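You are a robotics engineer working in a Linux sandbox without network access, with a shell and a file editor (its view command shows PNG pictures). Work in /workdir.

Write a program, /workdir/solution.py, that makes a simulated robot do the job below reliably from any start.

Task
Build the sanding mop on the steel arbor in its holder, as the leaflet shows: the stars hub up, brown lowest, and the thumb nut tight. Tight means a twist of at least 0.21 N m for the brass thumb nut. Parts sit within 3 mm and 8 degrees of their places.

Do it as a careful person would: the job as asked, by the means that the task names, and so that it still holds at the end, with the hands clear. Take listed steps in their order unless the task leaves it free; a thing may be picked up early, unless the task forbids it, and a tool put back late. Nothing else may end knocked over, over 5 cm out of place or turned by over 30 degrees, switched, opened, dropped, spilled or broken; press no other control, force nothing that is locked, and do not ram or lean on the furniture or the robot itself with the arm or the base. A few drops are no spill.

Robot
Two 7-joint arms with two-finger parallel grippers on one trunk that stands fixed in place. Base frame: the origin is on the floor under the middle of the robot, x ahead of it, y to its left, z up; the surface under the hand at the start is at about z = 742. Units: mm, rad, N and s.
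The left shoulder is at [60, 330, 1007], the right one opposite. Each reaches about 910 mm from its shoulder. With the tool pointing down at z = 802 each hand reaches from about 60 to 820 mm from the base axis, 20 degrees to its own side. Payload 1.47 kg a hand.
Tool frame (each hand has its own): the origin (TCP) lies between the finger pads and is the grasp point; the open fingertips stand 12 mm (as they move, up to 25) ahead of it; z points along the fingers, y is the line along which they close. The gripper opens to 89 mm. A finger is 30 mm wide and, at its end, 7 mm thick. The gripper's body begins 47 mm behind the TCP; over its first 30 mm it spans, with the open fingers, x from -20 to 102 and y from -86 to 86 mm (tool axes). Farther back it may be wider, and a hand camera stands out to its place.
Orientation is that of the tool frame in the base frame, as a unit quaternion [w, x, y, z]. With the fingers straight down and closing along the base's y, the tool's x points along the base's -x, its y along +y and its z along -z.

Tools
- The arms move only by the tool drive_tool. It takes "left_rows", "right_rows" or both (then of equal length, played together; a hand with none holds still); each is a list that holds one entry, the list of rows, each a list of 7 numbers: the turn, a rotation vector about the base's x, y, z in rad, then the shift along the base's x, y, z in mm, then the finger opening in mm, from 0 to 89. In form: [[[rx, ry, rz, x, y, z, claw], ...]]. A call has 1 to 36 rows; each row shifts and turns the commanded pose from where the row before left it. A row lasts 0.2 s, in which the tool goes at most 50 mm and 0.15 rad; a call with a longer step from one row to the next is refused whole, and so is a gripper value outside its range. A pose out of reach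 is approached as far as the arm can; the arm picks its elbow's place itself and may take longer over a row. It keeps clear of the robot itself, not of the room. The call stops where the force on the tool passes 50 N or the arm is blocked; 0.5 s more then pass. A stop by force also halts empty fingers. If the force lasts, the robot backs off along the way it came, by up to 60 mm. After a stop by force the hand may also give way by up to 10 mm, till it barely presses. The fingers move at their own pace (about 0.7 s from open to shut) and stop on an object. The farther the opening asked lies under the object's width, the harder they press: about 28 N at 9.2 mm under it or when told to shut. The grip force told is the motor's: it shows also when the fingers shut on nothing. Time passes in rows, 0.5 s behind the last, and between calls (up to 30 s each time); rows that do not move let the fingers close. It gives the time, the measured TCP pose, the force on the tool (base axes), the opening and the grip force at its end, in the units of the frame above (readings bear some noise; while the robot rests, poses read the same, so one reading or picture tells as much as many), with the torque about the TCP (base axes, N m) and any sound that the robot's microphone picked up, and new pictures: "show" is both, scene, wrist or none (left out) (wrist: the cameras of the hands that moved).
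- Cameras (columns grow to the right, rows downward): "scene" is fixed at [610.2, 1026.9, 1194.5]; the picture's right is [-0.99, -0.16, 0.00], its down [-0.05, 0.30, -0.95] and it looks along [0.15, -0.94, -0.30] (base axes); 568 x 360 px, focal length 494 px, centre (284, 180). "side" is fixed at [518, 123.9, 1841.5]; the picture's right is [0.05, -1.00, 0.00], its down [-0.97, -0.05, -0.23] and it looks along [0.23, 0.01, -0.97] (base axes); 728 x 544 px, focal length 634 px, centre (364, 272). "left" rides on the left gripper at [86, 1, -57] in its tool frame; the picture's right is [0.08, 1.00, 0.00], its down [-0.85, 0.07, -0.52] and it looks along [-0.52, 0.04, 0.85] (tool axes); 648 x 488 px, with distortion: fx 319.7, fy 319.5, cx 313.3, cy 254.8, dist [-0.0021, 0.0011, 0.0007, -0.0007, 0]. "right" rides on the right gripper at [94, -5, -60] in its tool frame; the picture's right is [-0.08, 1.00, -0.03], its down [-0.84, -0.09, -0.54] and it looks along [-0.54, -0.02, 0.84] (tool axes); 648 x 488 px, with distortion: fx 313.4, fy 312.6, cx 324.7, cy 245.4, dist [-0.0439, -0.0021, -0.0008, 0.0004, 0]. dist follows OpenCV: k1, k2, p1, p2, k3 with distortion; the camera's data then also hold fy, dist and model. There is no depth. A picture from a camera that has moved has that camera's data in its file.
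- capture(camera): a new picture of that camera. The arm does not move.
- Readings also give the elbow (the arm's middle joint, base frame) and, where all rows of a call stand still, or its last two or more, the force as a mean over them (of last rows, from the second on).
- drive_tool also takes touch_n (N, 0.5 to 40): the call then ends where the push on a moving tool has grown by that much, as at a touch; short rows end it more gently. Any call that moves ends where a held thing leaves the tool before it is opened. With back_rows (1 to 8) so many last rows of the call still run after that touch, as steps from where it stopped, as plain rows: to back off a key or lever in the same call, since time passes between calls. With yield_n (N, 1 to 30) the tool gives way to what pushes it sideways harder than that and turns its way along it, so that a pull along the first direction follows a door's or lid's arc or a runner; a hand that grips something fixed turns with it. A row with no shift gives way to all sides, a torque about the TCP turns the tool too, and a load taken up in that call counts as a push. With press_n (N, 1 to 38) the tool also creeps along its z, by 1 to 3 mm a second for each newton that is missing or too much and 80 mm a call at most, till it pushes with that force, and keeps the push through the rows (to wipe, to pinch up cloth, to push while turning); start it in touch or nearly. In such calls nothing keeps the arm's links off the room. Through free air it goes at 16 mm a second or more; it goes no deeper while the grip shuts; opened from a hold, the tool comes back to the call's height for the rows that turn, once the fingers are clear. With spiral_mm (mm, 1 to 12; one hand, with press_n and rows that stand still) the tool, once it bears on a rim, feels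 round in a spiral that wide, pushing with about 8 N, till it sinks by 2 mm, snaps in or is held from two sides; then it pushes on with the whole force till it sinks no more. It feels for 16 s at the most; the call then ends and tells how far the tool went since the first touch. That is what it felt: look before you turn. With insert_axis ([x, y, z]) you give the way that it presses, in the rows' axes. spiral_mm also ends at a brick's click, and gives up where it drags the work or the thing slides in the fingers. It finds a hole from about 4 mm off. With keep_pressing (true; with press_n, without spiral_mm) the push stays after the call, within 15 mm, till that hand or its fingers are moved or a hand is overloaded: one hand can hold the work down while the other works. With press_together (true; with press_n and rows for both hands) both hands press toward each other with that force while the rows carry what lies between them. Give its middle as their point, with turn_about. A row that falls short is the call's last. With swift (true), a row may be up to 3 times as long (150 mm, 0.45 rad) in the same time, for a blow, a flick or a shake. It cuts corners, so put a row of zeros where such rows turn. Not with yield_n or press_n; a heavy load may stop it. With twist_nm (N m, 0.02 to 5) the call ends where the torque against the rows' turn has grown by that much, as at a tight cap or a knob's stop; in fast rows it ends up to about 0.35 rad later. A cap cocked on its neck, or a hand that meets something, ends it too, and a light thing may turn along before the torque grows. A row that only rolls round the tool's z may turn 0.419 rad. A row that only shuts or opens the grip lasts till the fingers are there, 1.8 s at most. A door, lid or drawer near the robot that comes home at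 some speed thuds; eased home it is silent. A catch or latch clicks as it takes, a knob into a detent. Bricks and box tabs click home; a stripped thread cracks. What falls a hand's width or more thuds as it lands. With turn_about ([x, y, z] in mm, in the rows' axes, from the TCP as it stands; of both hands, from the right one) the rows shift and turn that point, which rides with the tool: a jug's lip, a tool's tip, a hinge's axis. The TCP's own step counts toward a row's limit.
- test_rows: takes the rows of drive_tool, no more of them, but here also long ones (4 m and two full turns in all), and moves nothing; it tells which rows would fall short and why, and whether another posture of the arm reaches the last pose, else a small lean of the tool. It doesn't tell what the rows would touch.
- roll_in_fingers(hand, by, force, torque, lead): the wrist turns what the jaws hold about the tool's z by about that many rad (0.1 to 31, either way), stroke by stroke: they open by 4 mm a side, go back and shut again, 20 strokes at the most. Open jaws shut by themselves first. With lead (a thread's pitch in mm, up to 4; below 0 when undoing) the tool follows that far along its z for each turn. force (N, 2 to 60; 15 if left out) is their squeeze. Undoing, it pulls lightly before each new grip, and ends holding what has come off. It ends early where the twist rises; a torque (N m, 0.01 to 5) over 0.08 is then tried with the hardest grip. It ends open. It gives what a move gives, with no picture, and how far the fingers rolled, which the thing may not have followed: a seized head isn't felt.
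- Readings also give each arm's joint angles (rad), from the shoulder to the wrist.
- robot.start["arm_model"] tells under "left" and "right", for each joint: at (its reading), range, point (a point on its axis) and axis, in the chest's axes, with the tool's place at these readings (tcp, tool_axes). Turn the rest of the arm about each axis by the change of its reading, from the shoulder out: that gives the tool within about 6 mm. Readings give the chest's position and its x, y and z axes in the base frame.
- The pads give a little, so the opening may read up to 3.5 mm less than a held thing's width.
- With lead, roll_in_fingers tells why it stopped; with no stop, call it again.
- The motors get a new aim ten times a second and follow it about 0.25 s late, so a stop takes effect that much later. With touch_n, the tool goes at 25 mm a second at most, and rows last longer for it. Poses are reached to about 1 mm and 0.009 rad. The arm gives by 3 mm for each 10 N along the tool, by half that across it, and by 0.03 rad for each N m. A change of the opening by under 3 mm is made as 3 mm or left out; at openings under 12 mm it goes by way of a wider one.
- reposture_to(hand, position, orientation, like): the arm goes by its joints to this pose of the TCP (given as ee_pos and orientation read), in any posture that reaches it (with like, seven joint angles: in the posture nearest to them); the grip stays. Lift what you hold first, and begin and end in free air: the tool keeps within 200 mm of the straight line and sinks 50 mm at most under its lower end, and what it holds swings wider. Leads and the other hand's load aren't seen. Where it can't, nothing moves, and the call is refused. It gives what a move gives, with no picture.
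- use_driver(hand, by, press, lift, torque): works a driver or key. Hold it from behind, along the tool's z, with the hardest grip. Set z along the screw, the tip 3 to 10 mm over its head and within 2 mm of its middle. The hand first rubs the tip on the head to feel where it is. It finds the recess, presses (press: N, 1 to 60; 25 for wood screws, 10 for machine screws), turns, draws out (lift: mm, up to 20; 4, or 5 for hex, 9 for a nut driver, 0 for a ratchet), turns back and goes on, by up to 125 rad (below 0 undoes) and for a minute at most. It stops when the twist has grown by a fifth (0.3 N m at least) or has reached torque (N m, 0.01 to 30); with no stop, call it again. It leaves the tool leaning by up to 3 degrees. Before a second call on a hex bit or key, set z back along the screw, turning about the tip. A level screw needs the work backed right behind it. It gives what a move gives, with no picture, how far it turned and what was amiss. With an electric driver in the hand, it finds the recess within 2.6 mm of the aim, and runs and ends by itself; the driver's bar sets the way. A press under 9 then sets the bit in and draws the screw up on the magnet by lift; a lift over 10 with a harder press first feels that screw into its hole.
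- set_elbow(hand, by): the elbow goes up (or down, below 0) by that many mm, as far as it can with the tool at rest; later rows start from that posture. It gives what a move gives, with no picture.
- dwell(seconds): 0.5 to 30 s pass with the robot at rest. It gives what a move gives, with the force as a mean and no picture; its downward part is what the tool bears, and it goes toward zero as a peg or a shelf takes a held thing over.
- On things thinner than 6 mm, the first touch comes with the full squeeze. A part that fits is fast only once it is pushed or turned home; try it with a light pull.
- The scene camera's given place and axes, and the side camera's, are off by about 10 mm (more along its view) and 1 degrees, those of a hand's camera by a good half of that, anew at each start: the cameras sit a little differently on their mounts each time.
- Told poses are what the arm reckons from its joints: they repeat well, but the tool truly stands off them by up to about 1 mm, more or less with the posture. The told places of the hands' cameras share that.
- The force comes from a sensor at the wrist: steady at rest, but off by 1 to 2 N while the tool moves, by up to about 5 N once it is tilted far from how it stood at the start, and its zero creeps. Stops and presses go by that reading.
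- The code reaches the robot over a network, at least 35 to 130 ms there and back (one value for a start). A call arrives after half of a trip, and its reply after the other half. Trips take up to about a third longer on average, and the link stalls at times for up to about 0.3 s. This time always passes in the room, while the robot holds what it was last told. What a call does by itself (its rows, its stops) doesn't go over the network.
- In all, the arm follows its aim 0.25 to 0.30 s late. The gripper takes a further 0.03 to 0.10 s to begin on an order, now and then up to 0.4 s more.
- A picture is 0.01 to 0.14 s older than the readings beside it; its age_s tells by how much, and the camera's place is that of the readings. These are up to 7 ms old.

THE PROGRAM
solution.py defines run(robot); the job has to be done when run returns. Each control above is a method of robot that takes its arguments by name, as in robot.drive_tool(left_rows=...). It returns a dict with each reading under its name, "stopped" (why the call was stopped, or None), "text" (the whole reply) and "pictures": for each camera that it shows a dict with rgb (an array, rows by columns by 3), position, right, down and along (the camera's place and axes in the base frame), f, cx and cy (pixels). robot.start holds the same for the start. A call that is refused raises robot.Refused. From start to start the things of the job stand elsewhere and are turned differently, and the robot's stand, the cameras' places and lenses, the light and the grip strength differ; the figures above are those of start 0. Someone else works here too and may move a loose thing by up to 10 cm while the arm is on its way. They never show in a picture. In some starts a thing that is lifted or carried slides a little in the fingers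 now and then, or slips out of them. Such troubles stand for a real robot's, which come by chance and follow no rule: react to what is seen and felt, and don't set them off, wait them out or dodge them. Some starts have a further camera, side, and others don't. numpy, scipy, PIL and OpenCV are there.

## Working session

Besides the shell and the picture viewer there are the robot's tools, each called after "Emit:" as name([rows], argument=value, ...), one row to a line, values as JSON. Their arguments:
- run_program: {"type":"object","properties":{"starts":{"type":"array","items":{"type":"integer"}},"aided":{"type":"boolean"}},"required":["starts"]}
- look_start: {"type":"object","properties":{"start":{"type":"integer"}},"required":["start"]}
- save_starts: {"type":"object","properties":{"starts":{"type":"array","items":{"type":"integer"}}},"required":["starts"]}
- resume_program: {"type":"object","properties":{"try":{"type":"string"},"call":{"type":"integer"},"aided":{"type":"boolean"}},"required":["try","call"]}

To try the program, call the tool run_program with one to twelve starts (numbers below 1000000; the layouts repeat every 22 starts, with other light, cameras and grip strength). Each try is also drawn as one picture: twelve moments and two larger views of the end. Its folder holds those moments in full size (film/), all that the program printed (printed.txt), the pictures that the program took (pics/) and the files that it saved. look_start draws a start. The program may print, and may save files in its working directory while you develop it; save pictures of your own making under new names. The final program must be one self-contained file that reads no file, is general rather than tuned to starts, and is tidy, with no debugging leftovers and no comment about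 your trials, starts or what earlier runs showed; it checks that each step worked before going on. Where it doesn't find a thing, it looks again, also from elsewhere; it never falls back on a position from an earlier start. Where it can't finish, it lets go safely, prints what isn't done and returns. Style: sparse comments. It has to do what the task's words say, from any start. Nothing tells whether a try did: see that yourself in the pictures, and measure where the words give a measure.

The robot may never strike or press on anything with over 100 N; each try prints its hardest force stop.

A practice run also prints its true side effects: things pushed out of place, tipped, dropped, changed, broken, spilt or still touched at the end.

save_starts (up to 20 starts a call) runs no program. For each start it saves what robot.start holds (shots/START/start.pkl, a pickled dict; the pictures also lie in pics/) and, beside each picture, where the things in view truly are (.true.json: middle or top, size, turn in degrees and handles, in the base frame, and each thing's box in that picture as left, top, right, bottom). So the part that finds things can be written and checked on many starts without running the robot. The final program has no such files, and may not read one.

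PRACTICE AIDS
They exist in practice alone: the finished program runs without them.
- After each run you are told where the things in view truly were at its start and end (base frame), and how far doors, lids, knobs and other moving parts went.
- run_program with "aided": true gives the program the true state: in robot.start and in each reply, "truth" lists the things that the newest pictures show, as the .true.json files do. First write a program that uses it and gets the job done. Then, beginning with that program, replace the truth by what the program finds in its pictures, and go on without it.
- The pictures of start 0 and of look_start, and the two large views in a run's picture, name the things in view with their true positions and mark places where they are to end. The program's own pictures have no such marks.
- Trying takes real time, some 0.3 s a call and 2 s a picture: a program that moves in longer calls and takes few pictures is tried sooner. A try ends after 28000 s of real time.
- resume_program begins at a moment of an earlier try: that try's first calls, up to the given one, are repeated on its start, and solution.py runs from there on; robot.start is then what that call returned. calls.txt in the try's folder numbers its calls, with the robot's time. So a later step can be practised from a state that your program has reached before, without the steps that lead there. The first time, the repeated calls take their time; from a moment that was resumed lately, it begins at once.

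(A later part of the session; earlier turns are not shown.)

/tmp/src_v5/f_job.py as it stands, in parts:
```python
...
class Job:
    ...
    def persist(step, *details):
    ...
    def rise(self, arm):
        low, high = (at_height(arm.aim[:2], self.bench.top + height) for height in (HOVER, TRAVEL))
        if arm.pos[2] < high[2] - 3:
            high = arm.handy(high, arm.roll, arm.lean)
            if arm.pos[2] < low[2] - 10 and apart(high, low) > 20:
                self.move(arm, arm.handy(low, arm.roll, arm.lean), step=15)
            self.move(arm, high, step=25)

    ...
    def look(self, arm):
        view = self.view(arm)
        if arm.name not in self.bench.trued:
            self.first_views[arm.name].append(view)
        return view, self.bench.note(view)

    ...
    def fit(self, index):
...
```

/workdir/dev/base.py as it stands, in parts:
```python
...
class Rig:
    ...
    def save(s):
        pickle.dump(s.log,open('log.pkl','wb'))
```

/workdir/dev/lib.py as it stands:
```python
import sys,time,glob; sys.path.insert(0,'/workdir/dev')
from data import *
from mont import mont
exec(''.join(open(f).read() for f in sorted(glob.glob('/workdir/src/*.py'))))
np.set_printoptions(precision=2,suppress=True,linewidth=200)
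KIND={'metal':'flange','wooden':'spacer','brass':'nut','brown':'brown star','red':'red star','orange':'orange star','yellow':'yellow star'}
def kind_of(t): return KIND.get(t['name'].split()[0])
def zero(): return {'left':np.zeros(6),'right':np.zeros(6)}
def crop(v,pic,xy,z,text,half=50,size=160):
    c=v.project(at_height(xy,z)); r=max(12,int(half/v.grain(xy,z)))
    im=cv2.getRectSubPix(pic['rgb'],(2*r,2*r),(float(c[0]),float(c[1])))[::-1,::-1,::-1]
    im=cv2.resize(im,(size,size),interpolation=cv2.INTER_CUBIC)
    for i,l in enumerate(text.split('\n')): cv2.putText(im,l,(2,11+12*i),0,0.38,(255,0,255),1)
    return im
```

```bash
cd /workdir && sed -n 830,1237p solution.py
```

```text
                          if apart(block.xy, guess.xy) < 30]
                if blocks:
                    return blocks[-1].xy
        raise Stuck("the arbor's holder wasn't found")

    def look_for_holder(self, arm, distance, heading):
        view = self.look_down(arm, distance, heading)
        self.bench.true_cameras()
        return find_holder(view, self.bench.top)

    def find_arbor(self):
        bench = self.bench
        if bench.arbor is None:
            bench.arbor = self.survey()
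        over = at_height(bench.arbor, bench.top + ARBOR_TOP + 30)
        if self.helper.overreach(over) < self.arm.overreach(over) - 50:
            self.arm, self.helper = self.helper, self.arm
            for heading in (-0.2, -0.7):
                self.look_down(self.arm, 490, heading)
        if self.arm.overreach(over) > 20:
            raise Stuck("the arbor stands beyond the arms' reach")
        self.measure_arbor()

    def measure_arbor(self):
        """Sights the shaft from three sides by rolling the hand over it, so that the camera's errors cancel."""
        arm, bench = self.arm, self.bench
        views = self.look_round(arm, bench.arbor, (2, -2, 0))
        if arm.name not in bench.trued:
            bench.review(self.first_views[arm.name])
        blocks = [fit_holder(view, bench.arbor, bench.top) for view in views]
        middle = np.median([block.xy for block in blocks], 0)
        aimed, bench.arbor = apart(middle, bench.arbor) < 12, middle
        if not aimed or np.median([block.contrast for block in blocks]) < 0.07:
            raise Again("the holder wasn't seen clearly")
        bench.holder = max(blocks, key=lambda block: block.contrast)._replace(xy=middle)
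        across, offsets = zip(*(fit_shaft(view, middle, bench.top + 100, bench.top + ARBOR_TOP - 5) for view in views))
        *shift, bias = np.linalg.solve(np.c_[across, np.ones(3)], offsets)
        if np.linalg.norm(shift) < 2.5 and abs(bias) < 1.5:
            bench.arbor = middle + shift

    def sees_on_arbor(self, kind, height):
        bench, shape = self.bench, SHAPES[kind]
        self.rise(self.arm)
        if apart(self.arm.pos, bench.arbor) > 5 or self.arm.width < shape.width + 20:
            self.travel(self.arm, bench.arbor, claw=shape.width + 24)
        view = self.view(self.arm)
        if kind in STARS:
            circle = fit_middle(view, kind, bench.arbor, bench.top + height)[0]
        else:
            circle = fit_circle(view, bench.arbor, bench.top + height + shape.height, shape.radius, 2.5, different)
        return (circle is not None and circle.cover > 0.6 and apart(circle.xy, bench.arbor) < 2
                and abs(2 * circle.radius - shape.width) < 2)

    def offset_in_hand(self, kind, rise):
        arm, view = self.arm, self.view(self.arm)
        tcp = view.told_place - arm.axes @ arm.eye
        circle, mark = fit_middle(view, kind, tcp[:2], tcp[2] - rise)
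        if circle is None or circle.cover < 0.4:
            return None
        z = tcp[2] - rise + mark
        if kind not in STARS:
            # Upside down, a part shows its countersink, which has only its near edge in common with the dark bore.
            mouth = fit_circle(view, circle.xy - (5.3 - circle.radius) * arm.axes[:2, 0], z, 5.3, 0.75, different)
            circle = mouth if mouth and mouth.cover > 0.55 else circle
        return ((at_height(circle.xy, z) - tcp) @ arm.axes)[:2]

    # Picking up and putting down

    @staticmethod
    def grasp_place(grasp, lie):
        """The TCP's place that puts the fingertips' lowest edge just over the foot of the part's wall."""
        shape, axes = SHAPES[grasp.kind], grasp.arm.axes_at(lie.base, grasp.roll, grasp.lean)
        lean = math.asin(axes[:, 0] @ lie.up)
        side, ahead = math.copysign(1, lean), (axes[:, 0] - math.sin(lean) * lie.up) / math.cos(lean)
        if grasp.kind in UPTURNED:
            # The rim is wider than the jaws, so the pads stop short of its middle.
            return lie.base + 4 * ahead + shape.foot * lie.up - axes @ [-15, 0, fingertips(89)]
        inset = 2.2 / max(math.tan(abs(lean)), 2.2 / 15)
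        edge = lie.base + (grasp.shift - side * inset) * ahead + (shape.foot + 1.8) * lie.up
        return edge - axes @ [-15 * side, 0, fingertips(shape.width)]

    def plan(self, kind, lie, part=None, arms=None, leans=(0.0,), shifts=(0,), built=None):
        """The easiest grasp that leaves room round the hand, or None. Upright and by the working hand by default."""
        bench, options, best, least = self.bench, [], None, math.inf
        for arm, roll, lean, shift in itertools.product(arms or [self.arm], ROLLS, leans, shifts):
            along_pads, across_pads, _ = lie.up @ arm.axes_at(lie.base, roll, lean)
            if shift and not 6 + SHAPES[kind].foot - SHAPES[kind].height < shift * along_pads < 0.1:
                continue
            if along_pads > -0.45 and abs(across_pads) < 0.13 and apart(lie.base, arm.shoulder) > 200:
                effort = 4 * abs(roll - 0.1 * arm.side) + 42 * abs(along_pads) + 22 * (arm is self.helper) + 3 * shift
                effort += 30 * sum(apart(lie.base, at) < 10 and abs(roll - tried) < 0.3 for at, tried in self.snags)
                options.append((effort, Grasp(arm, kind, roll, lean, shift, 0)))
        for effort, grasp in sorted(options, key=lambda option: option[0]):
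            if effort > least:
                break
            pose = self.grasp_place(grasp, lie), grasp.roll, grasp.lean
            bend, twist = grasp.arm.wrist_angles(*pose)
            if grasp.arm.overreach(*pose) > 0 or abs(twist) > 2.9:
                continue
            room = bench.clearance(grasp.arm.outline(kind, *pose), built, part)
            risks = 14 - room, bench.beyond(grasp.arm.hand_at(kind, *pose)[:, :2]).max() + 15, 0.5 - bend
            cost = effort + np.maximum(risks, 0) @ [2, 0.15, 20]
            if room > 2 and cost < least:
                best, least = grasp._replace(room=room), cost
        return best

    def any_grasp(self, kind, lie, part=None):
        return self.plan(kind, lie, part) or self.plan(kind, lie, part, [self.arm, self.helper], LEANS, SHIFTS)

    def pick(self, part, grasp):
        arm, bench, kind = grasp.arm, self.bench, part.kind
        if arm.name not in bench.trued:
            self.look_down(arm, 490, -0.7)
            self.look_round(arm, part.xy, (1.8, -1.8, 0), 290)
            bench.review(self.first_views[arm.name])
        self.travel(arm, self.grasp_place(grasp, bench.flat_at(part.xy)), grasp.roll, grasp.lean,
                    claw=SHAPES[kind].width + JAW_ROOM)
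        known = set(bench.parts())
        for close in (False, True):
            if close:
                above = at_height(self.grasp_place(grasp, bench.flat_at(part.xy))[:2], bench.top + HOVER)
                guard = {"step": 5, "touch_n": 6} if grasp.room < 10 else {"step": 22}
                self.move(arm, arm.handy(above, grasp.roll, grasp.lean), **guard)
            shown = self.look(arm)[1]
            part.there &= part in shown or not close and len(part.sightings) > 1
            if not part.there or part.kind != kind:
                raise Again(f"the {kind} wasn't where it had been seen")
            if any(other not in known and apart(other.xy, part.xy) < SHAPES[other.kind].radius + 50 for other in shown):
                raise Again(f"something came to lie beside the {kind}")
        bench.true_cameras()
        seen = shown[part]
        self.seize(grasp, bench.flat_at(seen.view.meet(seen.ray, bench.top + seen.mark)), 2)
        part.there = False
        if arm is self.arm and not grasp.lean and not grasp.shift:
            self.hold = self.hold._replace(offset=self.offset_in_hand(kind, self.hold.rise))
        self.draw_out(part.xy, 18)

    def seize(self, grasp, lie, shortfall):
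        arm, kind, place = grasp.arm, grasp.kind, self.grasp_place(grasp, lie)
        self.astray = kind, lie.base[:2]
        if not arm.go(place, step=5, touch_n=5) and arm.pos[2] > place[2] + shortfall:
            self.snags.append((lie.base, grasp.roll))
            raise Again(f"the fingers met something over the {kind}")
        arm.jaws(SHAPES[kind].width - 10)
        if not arm.holds(kind):
            arm.jaws(SHAPES[kind].width + JAW_ROOM)
            raise Again(f"the fingers didn't get a true hold of the {kind}")
        lean = math.asin(arm.axes_at(place, grasp.roll, grasp.lean)[:, 0] @ lie.up)
        self.hold, self.astray = Hold(arm, kind, lean, arm.pos[2] - lie.base[2], None), None

    def draw_out(self, xy, lift):
        """Takes the held part out from under the mop's stars."""
        arm, away = self.hold.arm, xy - self.bench.arbor
        overhang = SHAPES[STARS[0]].radius + SHAPES[self.hold.kind].radius + 10 - np.linalg.norm(away)
        if overhang > 0:
            place = arm.aim + at_height(overhang * away / np.linalg.norm(away), lift)
            self.move(arm, arm.handy(place, arm.roll, arm.lean), step=6)

    def can_skim(self, grasp, above):
        """Whether the held part can be carried there just over the other parts."""
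        arm, shape = grasp.arm, SHAPES[grasp.kind]
        begin = at_height(arm.aim[:2], above[2]), arm.roll, arm.lean
        for pose in arm.path(begin, (above, grasp.roll, grasp.lean), 20):
            load = at_height(pose[0][:2] + (shape.radius + 5) * SPOKES, self.bench.top + SKIM)
            room = self.bench.clearance(np.concatenate([arm.outline(grasp.kind, *pose), load]))
            if room < 6 or arm.wrist_angles(*pose)[0] < 0.45:
                return False
        return True

    def choose_spot(self):
        """A free spot where the working hand can take the part upright; if possible, one with a low way to it."""
        bench, (arm, kind, lean, *_), choices = self.bench, self.hold, []
        for spot in bench.free_spots(SHAPES[kind].radius):
            if 340 < apart(spot, self.arm.shoulder) < 660 and all(apart(spot, other) > 40 for other, *_ in choices):
                grasp = self.plan(kind, bench.flat_at(spot), arms=[arm], leans=[lean])
                if grasp and grasp.room > 8:
                    low = arm.pos[2] < bench.top + HOVER
                    if low and self.can_skim(grasp, self.grasp_place(grasp, bench.flat_at(spot)) + [0, 0, SKIM]):
                        return spot, grasp, True
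                    choices.append((spot, grasp, False))
                    if not low or len(choices) > 12:
                        break
        if not choices:
            raise Stuck(f"there is no free spot for the {kind}")
        return choices[0]

    def put_down(self):
        spot, grasp, low = self.choose_spot()
        arm, shape, place = grasp.arm, SHAPES[grasp.kind], self.grasp_place(grasp, self.bench.flat_at(spot))
        if low:
            self.move(arm, at_height(arm.aim[:2], place[2] + SKIM), step=10)
        else:
            if grasp.lean > 0.31:
                # Leaning less on the way keeps the wrist from straightening, which swings the elbow out.
                self.travel(arm, at_height(spot, self.bench.top + TRAVEL + 25), grasp.roll, 0.3)
            self.travel(arm, place, grasp.roll, grasp.lean)
            self.look(arm)
            if self.bench.room_at(spot) < shape.radius + 8:
                raise Again(f"the spot for the {grasp.kind} was taken")
        self.move(arm, place + [0, 0, SKIM], grasp.roll, step=22)
        arm.go(place - [0, 0, 4], step=2.5, touch_n=4)
        self.check_hold()
        self.hold, self.astray = None, (grasp.kind, spot) if grasp.kind in UPTURNED else None
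        arm.jaws(shape.width + JAW_ROOM)
        self.rise(arm)
        self.look(arm)

    def turn_over(self):
        """Stands the star that is held by its rim on edge, a little past upright, and lets it topple hub up."""
        bench, (arm, kind, level, *_) = self.bench, self.hold
        for spot, roll in itertools.product(bench.free_spots(SHAPES[kind].radius + 15), (1.6, -1.6)):
            pose = at_height(spot, bench.top + 60), roll, level + 1.78
            if 340 < apart(spot, arm.shoulder) < 560 and bench.clearance(arm.outline(kind, *pose)) > 8:
                break
        else:
            raise Stuck(f"there is no room to turn the {UPTURNED[kind]} over")
        high = at_height(spot, bench.top + TRAVEL + 40)
        self.travel(arm, high, roll, level)
        self.move(arm, high, *pose[1:])
        self.move(arm, pose[0] + [0, 0, 40], step=20)
        arm.go(pose[0], step=3, touch_n=3)
        self.hold, self.astray = None, (kind, spot)
        arm.jaws(89)
        self.move(arm, high, step=15)
        self.move(arm, high, roll, 0)

    def retrieve(self, kind, near):
        """Finds a part that fell or was missed and, unless it lies flat and free on the bench, lays it there."""
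        bench, views = self.bench, self.look_closely(near)
        found = self.search(kind)
        bench.true_cameras()
        far = [part for part in bench.parts(kind) if apart(part.xy, near) > 220]
        sure = [part for part in bench.parts(kind) if part in far or len(part.sightings) > 1 and bench.lies_free(part)]
        if bench.lacks(kind, far if kind in STARS else sure):
            lie = bench.fallen(views, kind, near, [] if kind in STARS else sure)
            if lie is None:
                if not found:
                    # It may hang on the arbor's tip, from where a push sends it down.
                    self.feels_seated(bench.built)
                    raise Again(f"the {kind} wasn't found again")
            elif lie.base[2] > bench.top + 4 or all(apart(part.xy, lie.base) > 3 for part in sure):
                for part in bench.parts(kind):
                    part.there = kind not in STARS and (part in sure or apart(part.xy, lie.base) > 35)
                self.lift_fallen(kind, lie)
        self.astray = None

    def lift_fallen(self, kind, lie):
        arms, grasp = [self.arm, self.helper], None
        if lie.up[2] < 0:
            kind, lie = "upturned " + kind, Lie(lie.base + SHAPES[kind].height * lie.up, -lie.up)
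            grasp = self.plan(kind, lie, arms=arms, leans=[-0.25])
        grasp = grasp or self.plan(kind, lie._replace(base=lie.base + [0, 0, 6]), None, arms, LEANS, SHIFTS)
        if not grasp:
            raise Stuck(f"the hands can't get at the fallen {kind}")
        arm, place = grasp.arm, self.grasp_place(grasp, lie)
        if kind in UPTURNED:
            place += at_height(12 * turned(arm.heading(place) + grasp.roll)[:, 0], 0)
        self.travel(arm, place + [0, 0, 50], grasp.roll, grasp.lean, claw=SHAPES[kind].width + JAW_ROOM)
        if kind in UPTURNED:
            arm.go(place, step=5, touch_n=5)
        else:
            lie = lie._replace(base=lie.base - [0, 0, 3])
        self.seize(grasp, lie, 10)
        self.draw_out(lie.base[:2], 4)
        self.rise(arm)

    def tidy_up(self):
        """Lays what is held or has fallen flat on the bench, a star hub up."""
        for _ in range(4):
            if self.astray:
                kind, near = self.astray
                self.retrieve(UPTURNED.get(kind, kind), near)
            if self.hold and self.hold.kind in UPTURNED and self.hold.lean < -0.15:
                self.turn_over()
            elif self.hold:
                self.put_down()

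    def candidates(self, kind):
        return sorted(self.bench.parts(kind), key=lambda part: apart(part.xy, self.bench.arbor))

    def make_room(self):
        """Moves away those parts beside the holder that the growing mop would keep the hand from."""
        self.tidy_up()
        self.search(*ORDER)
        for index, kind in reversed(list(enumerate(ORDER))):
            for part in self.candidates(kind)[ORDER[:index].count(kind):][:1]:
                if self.bench.beside_holder(part.xy) < 80:
                    lie = self.bench.flat_at(part.xy)
                    now, later = self.any_grasp(kind, lie, part), self.plan(kind, lie, part, built=index)
                    if now and (later.room if later else 0) < min(7, now.room - 2):
                        self.pick(part, now)
                        self.put_down()

    def take(self, kind):
        """Gets the part upright into the working hand, by way of a better spot where need be."""
        for _ in range(3):
            self.tidy_up()
            if not self.search(kind) and not self.bench.parts(kind):
                raise Stuck(f"the {kind} wasn't found")
            part = self.candidates(kind)[0]
            grasp = self.any_grasp(kind, self.bench.flat_at(part.xy), part)
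            if not grasp:
                around = [other for other in self.bench.parts() if apart(other.xy, part.xy) < 130]
                self.look_closely(part.xy)
                for other in around:
                    other.there &= len(other.sightings) > 1
                raise Again(f"the hands can't get at the {kind}")
            self.pick(part, grasp)
            if self.hold.offset is not None:
                return
        raise Again(f"the {kind} couldn't be taken upright")

    # Building

    def fit(self, index):
        kind = ORDER[index]
        try:
            self.take(kind)
            self.thread(index)
        except Again:
            fell_here = self.astray and apart(self.astray[1], self.bench.arbor) < 60
            if not fell_here or not self.sees_on_arbor(kind, NUT_START if kind == "nut" else SEATS[index]):
                raise
            self.astray = None
        if kind == "nut":
            self.tighten()
        elif not self.sees_on_arbor(kind, SEATS[index]) and not self.feels_seated(index):
            raise Stuck(f"the {kind} didn't go down to its place on the arbor")
        self.bench.built = index + 1

    def thread(self, index):
        arm, bench, kind, hold = self.arm, self.bench, ORDER[index], self.hold
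        self.travel(arm, bench.arbor)
        offset = self.offset_in_hand(kind, hold.rise)
        if offset is None or np.linalg.norm(offset - hold.offset) > 1.2:
            raise Again(f"the {kind} slid in the fingers")
        xy, tip = bench.arbor - offset[0] * arm.axes[:2, 0], bench.top + ARBOR_TOP + hold.rise
        self.move(arm, at_height(xy, tip + 5), step=6, touch_n=4)
        arm.go(at_height(xy, tip - 12), step=1.5, touch_n=3)
        self.check_hold()
        if arm.pos[2] > tip - 4.5:
            arm.press(8, spiral_mm=4)
            self.check_hold()
            if arm.pos[2] > tip - 4.5:
                raise Again(f"the {kind} didn't go over the arbor's tip")
        if kind == "nut":
            arm.press(5)
            self.check_hold()
            self.hold = None
            return
        # The palm stays clear of the arbor's tip; the lowest parts slide the rest of the way.
        lowest = bench.top + max(ARBOR_TOP - 42, SEATS[index] + hold.rise - 2)
        arm.go(at_height(arm.aim[:2], lowest), 0, 0, step=4, touch_n=6)
        self.hold = None
        arm.jaws(SHAPES[kind].width + 24)

    def feels_seated(self, index):
        """Pushes lightly on the top part, with a fingertip on each side of the arbor, and checks its height."""
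        arm, bench = self.arm, self.bench
        self.travel(arm, bench.arbor, claw=18)
        due = bench.top + SEATS[index + 1] + fingertips(18)
        arm.go(at_height(bench.arbor, max(bench.top + ARBOR_TOP - 42, due - 6)), step=1.5, touch_n=6)
        felt = arm.pos[2]
        self.rise(arm)
        return abs(felt - due) < 3 or self.sees_on_arbor(ORDER[index], SEATS[index])

    def tighten(self):
        """Runs the nut down till the twist rises, then proves it with a fresh grip."""
        arm, bench, width, turns, twist = self.arm, self.bench, SHAPES["nut"].width, 0.0, TWIST
        for _ in range(8):
            if not arm.holds("nut"):
                underside = bench.top + max(NUT_START - turns * PITCH, SEATS[-2])
                arm.go(at_height(bench.arbor, underside + 3 + fingertips(width)), lean=0, step=3, touch_n=4)
            rolled, reached = arm.screw(twist)
            if arm.width < width - 3:
                self.astray = "nut", bench.arbor
                raise Again("the nut fell off the arbor")
            if reached and twist == PROOF_TWIST:
                break
            turns += rolled / (2 * math.pi)
            if reached or NUT_START - (turns - 2) * PITCH < SEATS[-2]:
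                twist = PROOF_TWIST
        else:
            raise Stuck("the nut didn't come tight")
        if not self.feels_seated(len(ORDER) - 1):
            raise Stuck("the nut bound before it reached the flange")

    def finish(self):
        """Lays down what is still held and takes the hand clear."""
        try:
            if self.hold:
                self.persist(lambda: self.hold and self.put_down())
            if self.busy:
                if self.busy.width > self.busy.claw + 5:
                    self.busy.jaws(self.busy.width + JAW_ROOM)
                self.persist(self.park, self.busy)
        except (Stuck, self.robot.Refused) as why:
            print(f"The hands aren't clear: {why}.")


def run(robot):
    job = Job(robot)
    try:
        job.build()
        print("The mop is built and its nut is tight.")
    except (Stuck, Again, robot.Refused) as why:
        print(f"Not finished: {why}. Not fitted: {', '.join(ORDER[job.bench.built:])}.")
    job.finish()
```

```bash
cd /workdir/runs/034_start4040 && ls . pics | head -120; cat printed.txt; sed -n 1,200p calls.txt | cut -c1-220 | tail -75
```

```text
.:
calls.txt
film
film.png
pics
printed.txt
solution.py

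pics:
000_left.json
000_left.png
000_right.json
000_right.png
000_scene.json
000_scene.png
000_side.json
000_side.png
005_left.json
005_left.png
008_left.json
008_left.png
010_left.json
010_left.png
014_left.json
014_left.png
018_left.json
018_left.png
022_left.json
022_left.png
026_left.json
026_left.png
028_left.json
028_left.png
032_left.json
032_left.png
036_left.json
036_left.png
043_left.json
043_left.png
045_left.json
045_left.png
048_left.json
048_left.png
051_left.json
051_left.png
055_left.json
055_left.png
063_left.json
063_left.png
065_left.json
065_left.png
067_left.json
067_left.png
075_left.json
075_left.png
077_left.json
077_left.png
080_left.json
080_left.png
083_left.json
083_left.png
087_left.json
087_left.png
089_left.json
089_left.png
099_left.json
099_left.png
101_left.json
101_left.png
104_left.json
104_left.png
107_left.json
107_left.png
110_left.json
110_left.png
112_left.json
112_left.png
114_left.json
114_left.png
117_left.json
117_left.png
119_left.json
119_left.png
121_left.json
121_left.png
124_left.json
124_left.png
126_left.json
126_left.png
128_left.json
128_left.png
131_left.json
131_left.png
133_left.json
133_left.png
135_left.json
135_left.png
138_left.json
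138_left.png
140_left.json
140_left.png
142_left.json
142_left.png
144_left.json
144_left.png
148_left.json
148_left.png
150_left.json
150_left.png
152_left.json
152_left.png
156_left.json
156_left.png
158_left.json
158_left.png
161_left.json
161_left.png
165_left.json
165_left.png
171_left.json
Trying again: the fingers didn't get a true hold of the spacer.
Trying again: the fingers didn't get a true hold of the spacer.
Trying again: the spacer wasn't where it had been seen.
Trying again: the spacer wasn't where it had been seen.
Trying again: the spacer wasn't where it had been seen.
Trying again: the spacer wasn't where it had been seen.
Not finished: the spacer wasn't found. Not fitted: spacer, yellow star, flange, nut.
126 227.4 s set_elbow
127 230.6 s drive_tool
128 230.7 s capture
129 233.1 s drive_tool
130 233.1 s capture
131 236.0 s drive_tool
132 236.9 s drive_tool
133 237.0 s capture
134 239.2 s drive_tool
135 240.8 s drive_tool
136 240.9 s capture
137 242.1 s drive_tool
138 245.1 s drive_tool
139 248.7 s drive_tool
140 249.7 s drive_tool
141 251.1 s drive_tool
142 251.2 s capture
143 253.4 s drive_tool
144 253.5 s capture
145 256.0 s drive_tool
146 256.1 s capture
147 258.5 s drive_tool
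148 259.7 s drive_tool
149 261.1 s drive_tool
150 264.0 s drive_tool
151 267.4 s drive_tool
152 268.4 s drive_tool
153 270.4 s drive_tool
154 270.4 s capture
155 272.9 s drive_tool
156 272.9 s capture
157 275.5 s drive_tool
158 275.5 s capture
159 278.0 s drive_tool
160 279.0 s drive_tool
161 279.1 s capture
162 281.1 s drive_tool
163 282.7 s drive_tool
164 282.8 s capture
165 283.8 s drive_tool
166 286.8 s drive_tool
167 290.4 s drive_tool
168 291.8 s drive_tool
169 293.2 s drive_tool
170 293.2 s capture
171 295.2 s drive_tool
172 295.3 s capture
173 297.8 s drive_tool
174 297.8 s capture
175 301.5 s drive_tool
176 301.6 s capture
177 303.5 s drive_tool
178 303.6 s capture
179 306.3 s drive_tool
180 306.3 s capture
181 308.4 s drive_tool
182 308.4 s capture
183 311.4 s drive_tool
184 311.4 s capture
185 314.1 s drive_tool
186 314.2 s capture
187 317.5 s drive_tool
188 320.4 s drive_tool
189 320.5 s capture
190 324.7 s drive_tool
191 324.8 s capture
192 328.9 s drive_tool
193 329.0 s capture
194 331.9 s drive_tool
195 334.3 s drive_tool
196 334.4 s capture
197 336.8 s drive_tool
198 336.8 s capture
199 339.5 s drive_tool
200 340.5 s drive_tool
```

```bash
cd /workdir && sed -n 55,125p runs/034_start4040/calls.txt | cut -c1-160 | paste - - - ; cat dev/trace.py; cat dev/pics.py; cat build.sh; ls dev
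```

```text
55 91.6 s drive_tool	56 92.6 s drive_tool	57 93.6 s drive_tool
58 95.8 s drive_tool	59 98.8 s drive_tool	60 98.9 s capture
61 103.0 s drive_tool	62 103.1 s capture	63 107.2 s drive_tool
64 107.3 s capture	65 108.9 s set_elbow	66 112.0 s drive_tool
67 112.1 s capture	68 113.8 s set_elbow	69 115.8 s drive_tool
70 115.8 s capture	71 119.6 s drive_tool	72 119.6 s capture
73 126.0 s drive_tool	74 133.2 s drive_tool	75 134.6 s drive_tool
76 135.8 s drive_tool	77 137.8 s drive_tool	78 141.6 s drive_tool
79 141.7 s capture	80 145.8 s drive_tool	81 145.8 s capture
82 149.9 s drive_tool	83 150.0 s capture	84 153.0 s drive_tool
85 155.5 s drive_tool	86 155.6 s capture	87 158.3 s drive_tool
88 158.4 s capture	89 160.9 s drive_tool	90 161.0 s capture
91 164.9 s drive_tool	92 165.0 s capture	93 169.6 s drive_tool
94 169.6 s capture	95 173.1 s drive_tool	96 173.1 s capture
97 175.7 s drive_tool	98 175.8 s capture	99 179.5 s drive_tool
100 179.5 s capture	101 184.1 s drive_tool	102 184.2 s capture
103 187.5 s drive_tool	104 187.6 s capture	105 190.1 s drive_tool
106 190.2 s capture	107 194.7 s drive_tool	108 194.7 s capture
109 197.4 s drive_tool	110 197.5 s capture	111 200.2 s drive_tool
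112 200.2 s capture	113 203.1 s drive_tool	114 203.2 s capture
115 206.9 s drive_tool	116 207.0 s capture	117 209.8 s drive_tool
118 209.9 s capture	119 214.0 s drive_tool	120 216.9 s drive_tool
121 217.0 s capture	122 221.1 s drive_tool	123 221.1 s capture
124 225.2 s drive_tool	125 225.4 s capture	


# ---- development trace (not part of the final program) ----
import time as _time, traceback as _tb
_F = open("log.txt", "w"); _T0 = _time.time(); _D = [0]
np.set_printoptions(precision=2, suppress=True, linewidth=250)
def _log(*a):
    print(" " * _D[0] + " ".join(str(x) for x in a), file=_F, flush=True)
def _fmt(x):
    if isinstance(x, Arm): return x.name
    if isinstance(x, Part): return f"<{x.kind} {x.xy} n{len(x.sightings)}>"
    if isinstance(x, Grasp): return f"G({x.arm.name} r{x.roll:.2f} l{x.lean:.2f} s{x.shift} room{x.room:.1f})"
    if isinstance(x, dict): return "{" + " ".join(f"{p.kind[:2]}{np.round(s.xy).astype(int).tolist()}" for p, s in x.items()) + "}"
    if isinstance(x, Lie): return f"Lie({np.round(x.base, 1)} {x.up})"
    if isinstance(x, float): return f"{x:.2f}"
    if isinstance(x, View) or callable(x): return "."
    if isinstance(x, list): return "[" + ",".join(map(_fmt, x)) + "]"
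    return str(x)
def _wrap(cls, name, enter=True, after=None):
    f = getattr(cls, name)
    def g(self, *a, **k):
        if enter: _log(">", name, *map(_fmt, a), f"(wall {_time.time()-_T0:.0f})")
        _D[0] += 1
        try:
            r = f(self, *a, **k)
        except Exception as e:
            if not getattr(e, "told", 0): e.told = 1; _log("!!", name, type(e).__name__, e)
            raise
        finally:
            _D[0] -= 1
        if not enter or r is not None: _log("=", name, *([] if enter else map(_fmt, a)), "->", _fmt(r), after(self) if after else "")
        return r
    setattr(cls, name, g)
for _n in "survey measure_arbor pick put_down make_room take fit thread feels_seated sees_on_arbor tighten finish look_down retrieve lift_fallen seize turn_over".split():
    if hasattr(Job, _n): _wrap(Job, _n)
_wrap(Job, "offset_in_hand", False); _wrap(Bench, "note", False); _wrap(Bench, "fallen", False)
_wrap(Bench, "true_cameras", False, lambda b: f"top {b.top:.2f} {np.r_[(*b.mounts.values(),)]*([1,1,1,1e3,1e3,1e3]*2)} arbor {b.arbor} wood {b.wood_limit:.2f}")
class _Proxy:
    def __init__(self, robot):
        self.r, self.start, self.Refused, self.n, self.last, self.known = robot, robot.start, robot.Refused, 0, robot.start, set()
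        self.truth(robot.start)
    def truth(self, r):
        for t in r.get("truth") or []:
            key = (t["name"], tuple(t["centre"]), t.get("tilt"))
            if key not in self.known and "leaflet" not in t["name"]:
                self.known.add(key); _log("  T", t["name"], t["centre"], "tilt", t.get("tilt"), t.get("foot_top_z"))
    def __getattr__(self, name):
        def call(**k):
            r = getattr(self.r, name)(**k); self.n += 1
            h = k.get("hand") or k.get("camera") or ("left" if "left_rows" in k else "right")
            if name == "capture":
                _log(f"#{self.n} capture", h)
            else:
                rows = np.array(k.get(h + "_rows", [[[0] * 7]])[0])
                _log(f"#{self.n}", h[0], r["time_s"], "d", np.round(rows[:, 3:6].sum(0), 1), "c", round(rows[-1, 6]), {a: b for a, b in k.items() if "rows" not in a} or "", "->", r[h + "_ee_pos"],
                     "F", r[h + "_force"], "w", r[h + "_width"], r[h + "_gripper_force"], "j7 %.1f" % r[h + "_joint angles"][6], "ex", round(r[h + "_elbow"][0]), "el", round(float((np.array(r[h + "_elbow"]) - SHOULDERS[h])[:2] @ turned(math.atan2(*(r[h + "_ee_pos"] - SHOULDERS[h])[1::-1]))[:, 1])), " | ".join(r["text"].split("chest axes")[1].split("\n")[1:])[:260])
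            self.truth(r)
            return r
        return call
_run = run
def run(robot):
    try:
        _run(_Proxy(robot))
    except Exception:
        _log(_tb.format_exc()); print(_tb.format_exc()[-600:])
    _log("END", f"(wall {_time.time()-_T0:.0f})")
from lib import *
import re
def pics_of(run,hand='left'):
    out=[]
    for f in sorted(glob.glob(f'{run}/pics/*_{hand}.png')):
        j=json.load(open(f[:-3]+'json')); j['rgb']=cv2.imread(f)[...,::-1].copy(); j['file']=f
        out.append(j)
    return out
def state_of(run):
    l=[x for x in open(run+'/log.txt') if 'true_cameras' in x][-1]
    top=float(re.search(r'top ([\d.]+)',l)[1]); a=re.findall(r'\[([^\]]*)\]',l)
    m=np.array(a[0].split(),float).reshape(2,6)/[1,1,1,1e3,1e3,1e3]
    return top,dict(zip(SHOULDERS,m)),np.array(a[1].split(),float)
#!/bin/sh
# ./build.sh [extra files...]
cd /workdir && cat src/*.py "$@" > solution.py && python3 -m py_compile solution.py && rm -rf __pycache__ && wc -l solution.py
arm0.py
base.py
data.py
drop.py
drop2.py
e1.py
e2.py
e3.py
e4.py
ed.py
flip.py
hug.py
lib.py
mont.py
mounts.pkl
nut.py
pics.py
short.py
spike.py
stall.py
t_2021.py
t_arb.py
t_ba.py
t_bore.py
t_bore2.py
t_bore3.py
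t_bore4.py
t_close.py
t_cover.py
t_cover2.py
t_det.py
t_fall.py
t_fall2.py
t_hold.py
t_notes.py
t_onb.py
t_ph.py
t_ph2.py
t_ph3.py
t_slip.py
trace.py
truth.py
twist.py
x_back.py
x_roll.py
```

```bash
cd /workdir && python - <<'E'
from PIL import Image, ImageDraw
names=['065','067','075','077','087','089','099','101','104']
W,H=486,366
im=Image.new('RGB',(W*3,H*3))
for i,n in enumerate(names):
    p=Image.open(f'runs/034_start4040/pics/{n}_left.png').convert('RGB').resize((W,H))
    ImageDraw.Draw(p).text((5,5),n,fill=(255,0,0))
    im.paste(p,((i%3)*W,(i//3)*H))
im.save('/tmp/m4040.png')
E
```

```text
(no output)
```

View /tmp/m4040.png

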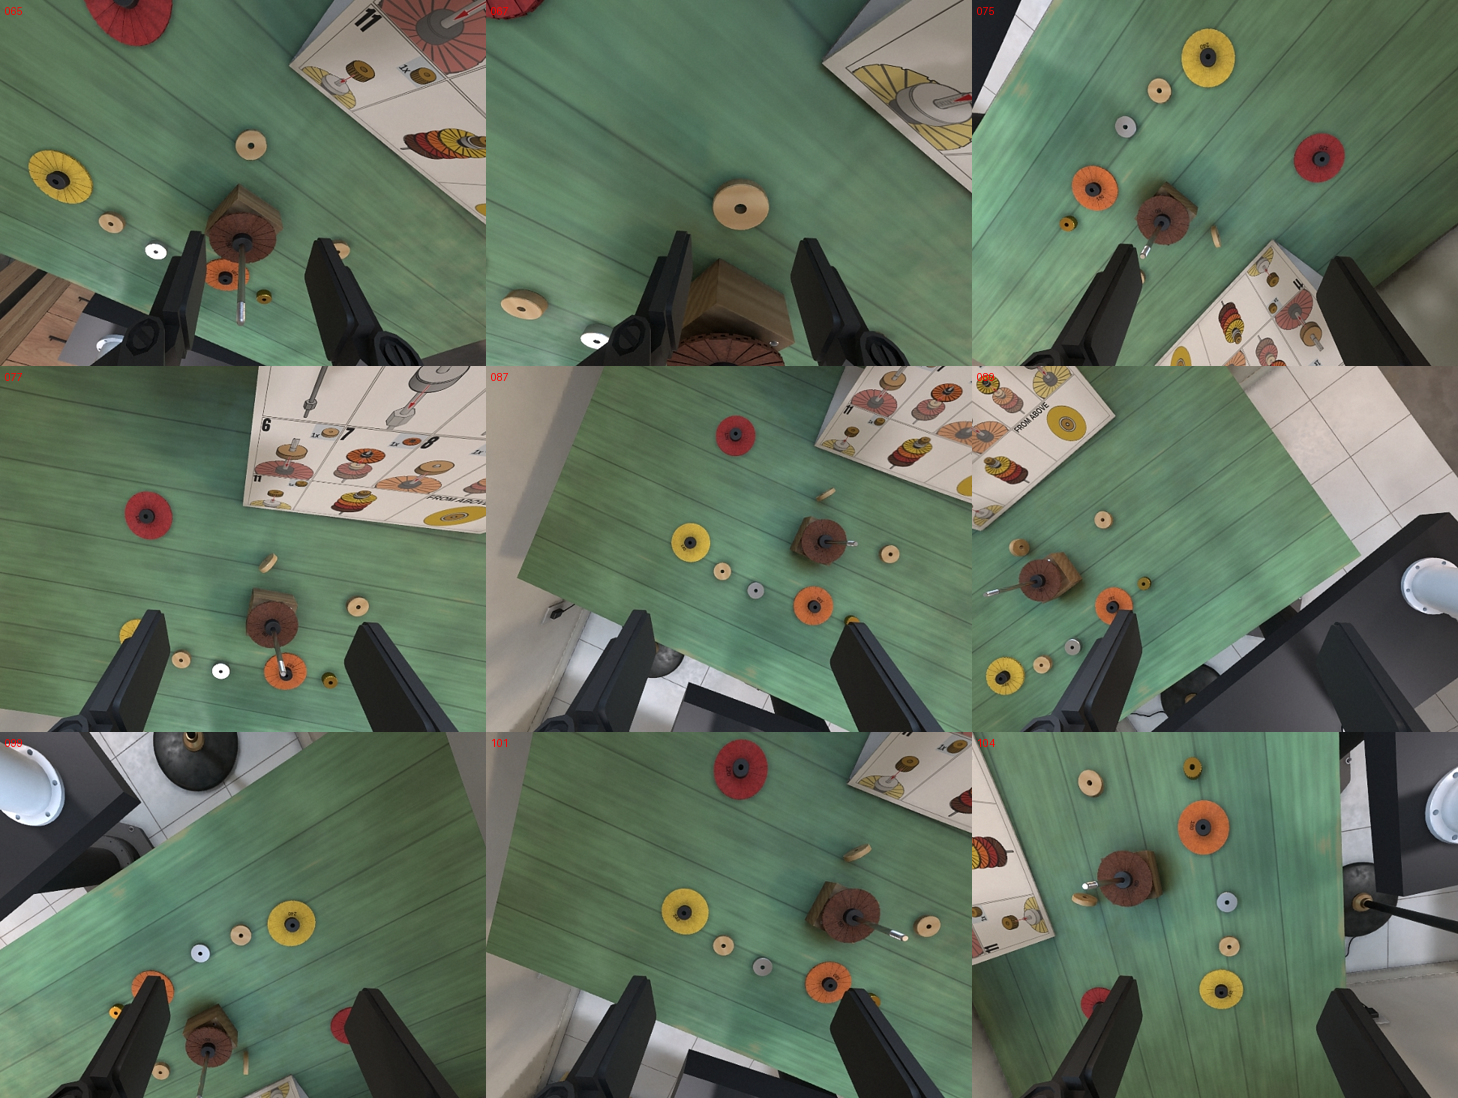

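```bash
cd /workdir && sed -n 44,56p runs/034_start4040/calls.txt | paste - - - ; cat dev/short.py; cat > dev/upto.py <<'E'


_build = Job.build
def _b(self):
    self.persist(self.find_arbor)
    self.persist(self.make_room)
    for index in range(2):
        self.persist(self.fit, index)
    try:
        self.fit(2)
    except Again as e:
        print(e)
        self.rise(self.arm); self.look(self.arm)
Job.build = _b
E
./build.sh dev/upto.py dev/trace.py
```

```text
44 74.5 s capture	45 75.5 s drive_tool	46 78.5 s drive_tool
47 82.3 s drive_tool	48 83.3 s drive_tool	49 84.7 s drive_tool
50 84.8 s capture	51 86.4 s drive_tool	52 86.5 s capture
53 88.9 s drive_tool	54 89.0 s capture	55 91.6 s drive_tool
56 92.6 s drive_tool		
def _build(self):
    self.persist(self.find_arbor)
    self.search(lambda: all(len(self.bench.parts(kind)) >= ORDER.count(kind) for kind in SHAPES))
    _log("PARTS", *map(_fmt, self.bench.parts()))
    cv2.imwrite("map.png", np.clip(128 + self.bench.outside, 0, 255).astype(np.uint8)[::-1, ::-1] * np.uint8(np.abs(self.bench.outside[::-1, ::-1]) > 4.5))
    self.persist(self.make_room)
    for index in range(2):
        self.persist(self.fit, index)
Job.build = _build
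1317 solution.py
```

Emit:
run_program(starts=[4040], aided=true)

```text
start 4040: the program ran to its end; ended at 132 s after 81 calls; force stops 0; side effects: none; picture: runs/035_start4040/film.png
truly, at the start (base frame, mm): metal flange middle [601.0, 408.0, 751.0], turned 10.0 degrees; brown sanding star middle [585.0, 46.0, 753.0], turned -149.0 degrees; wooden spacer middle [657.0, 141.0, 751.0], turned 140.0 degrees; red sanding star middle [793.0, 557.0, 753.0], turned -157.0 degrees; wooden spacer middle [731.0, 366.0, 751.0], turned 131.0 degrees; orange sanding star middle [488.0, 258.0, 753.0], turned 63.0 degrees; wooden spacer middle [493.0, 481.0, 751.0], turned -141.0 degrees; yellow sanding star middle [530.0, 572.0, 753.0], turned -127.0 degrees; metal flange middle [478.0, 395.0, 751.0], turned -61.0 degrees; brass thumb nut middle [483.0, 164.0, 752.0], turned -43.0 degrees; steel arbor middle [629.0, 310.0, 827.0], turned -95.0 degrees
truly, at the end (base frame, mm): metal flange middle [629.0, 310.0, 794.0], turned 2.0 degrees; brown sanding star middle [629.0, 310.0, 806.0], turned -122.0 degrees; wooden spacer middle [657.0, 141.0, 751.0], turned 140.0 degrees; red sanding star middle [793.0, 557.0, 753.0], turned -157.0 degrees; wooden spacer middle [629.0, 310.0, 817.0], turned 105.0 degrees; orange sanding star middle [488.0, 258.0, 753.0], turned 63.0 degrees; wooden spacer middle [493.0, 481.0, 751.0], turned -141.0 degrees; yellow sanding star middle [530.0, 572.0, 753.0], turned -127.0 degrees; metal flange middle [478.0, 395.0, 751.0], turned -61.0 degrees; brass thumb nut middle [483.0, 164.0, 752.0], turned -43.0 degrees; steel arbor middle [629.0, 310.0, 827.0], turned -95.0 degrees
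Trying again: the fingers didn't get a true hold of the flange.
The mop is built and its nut is tight.
```

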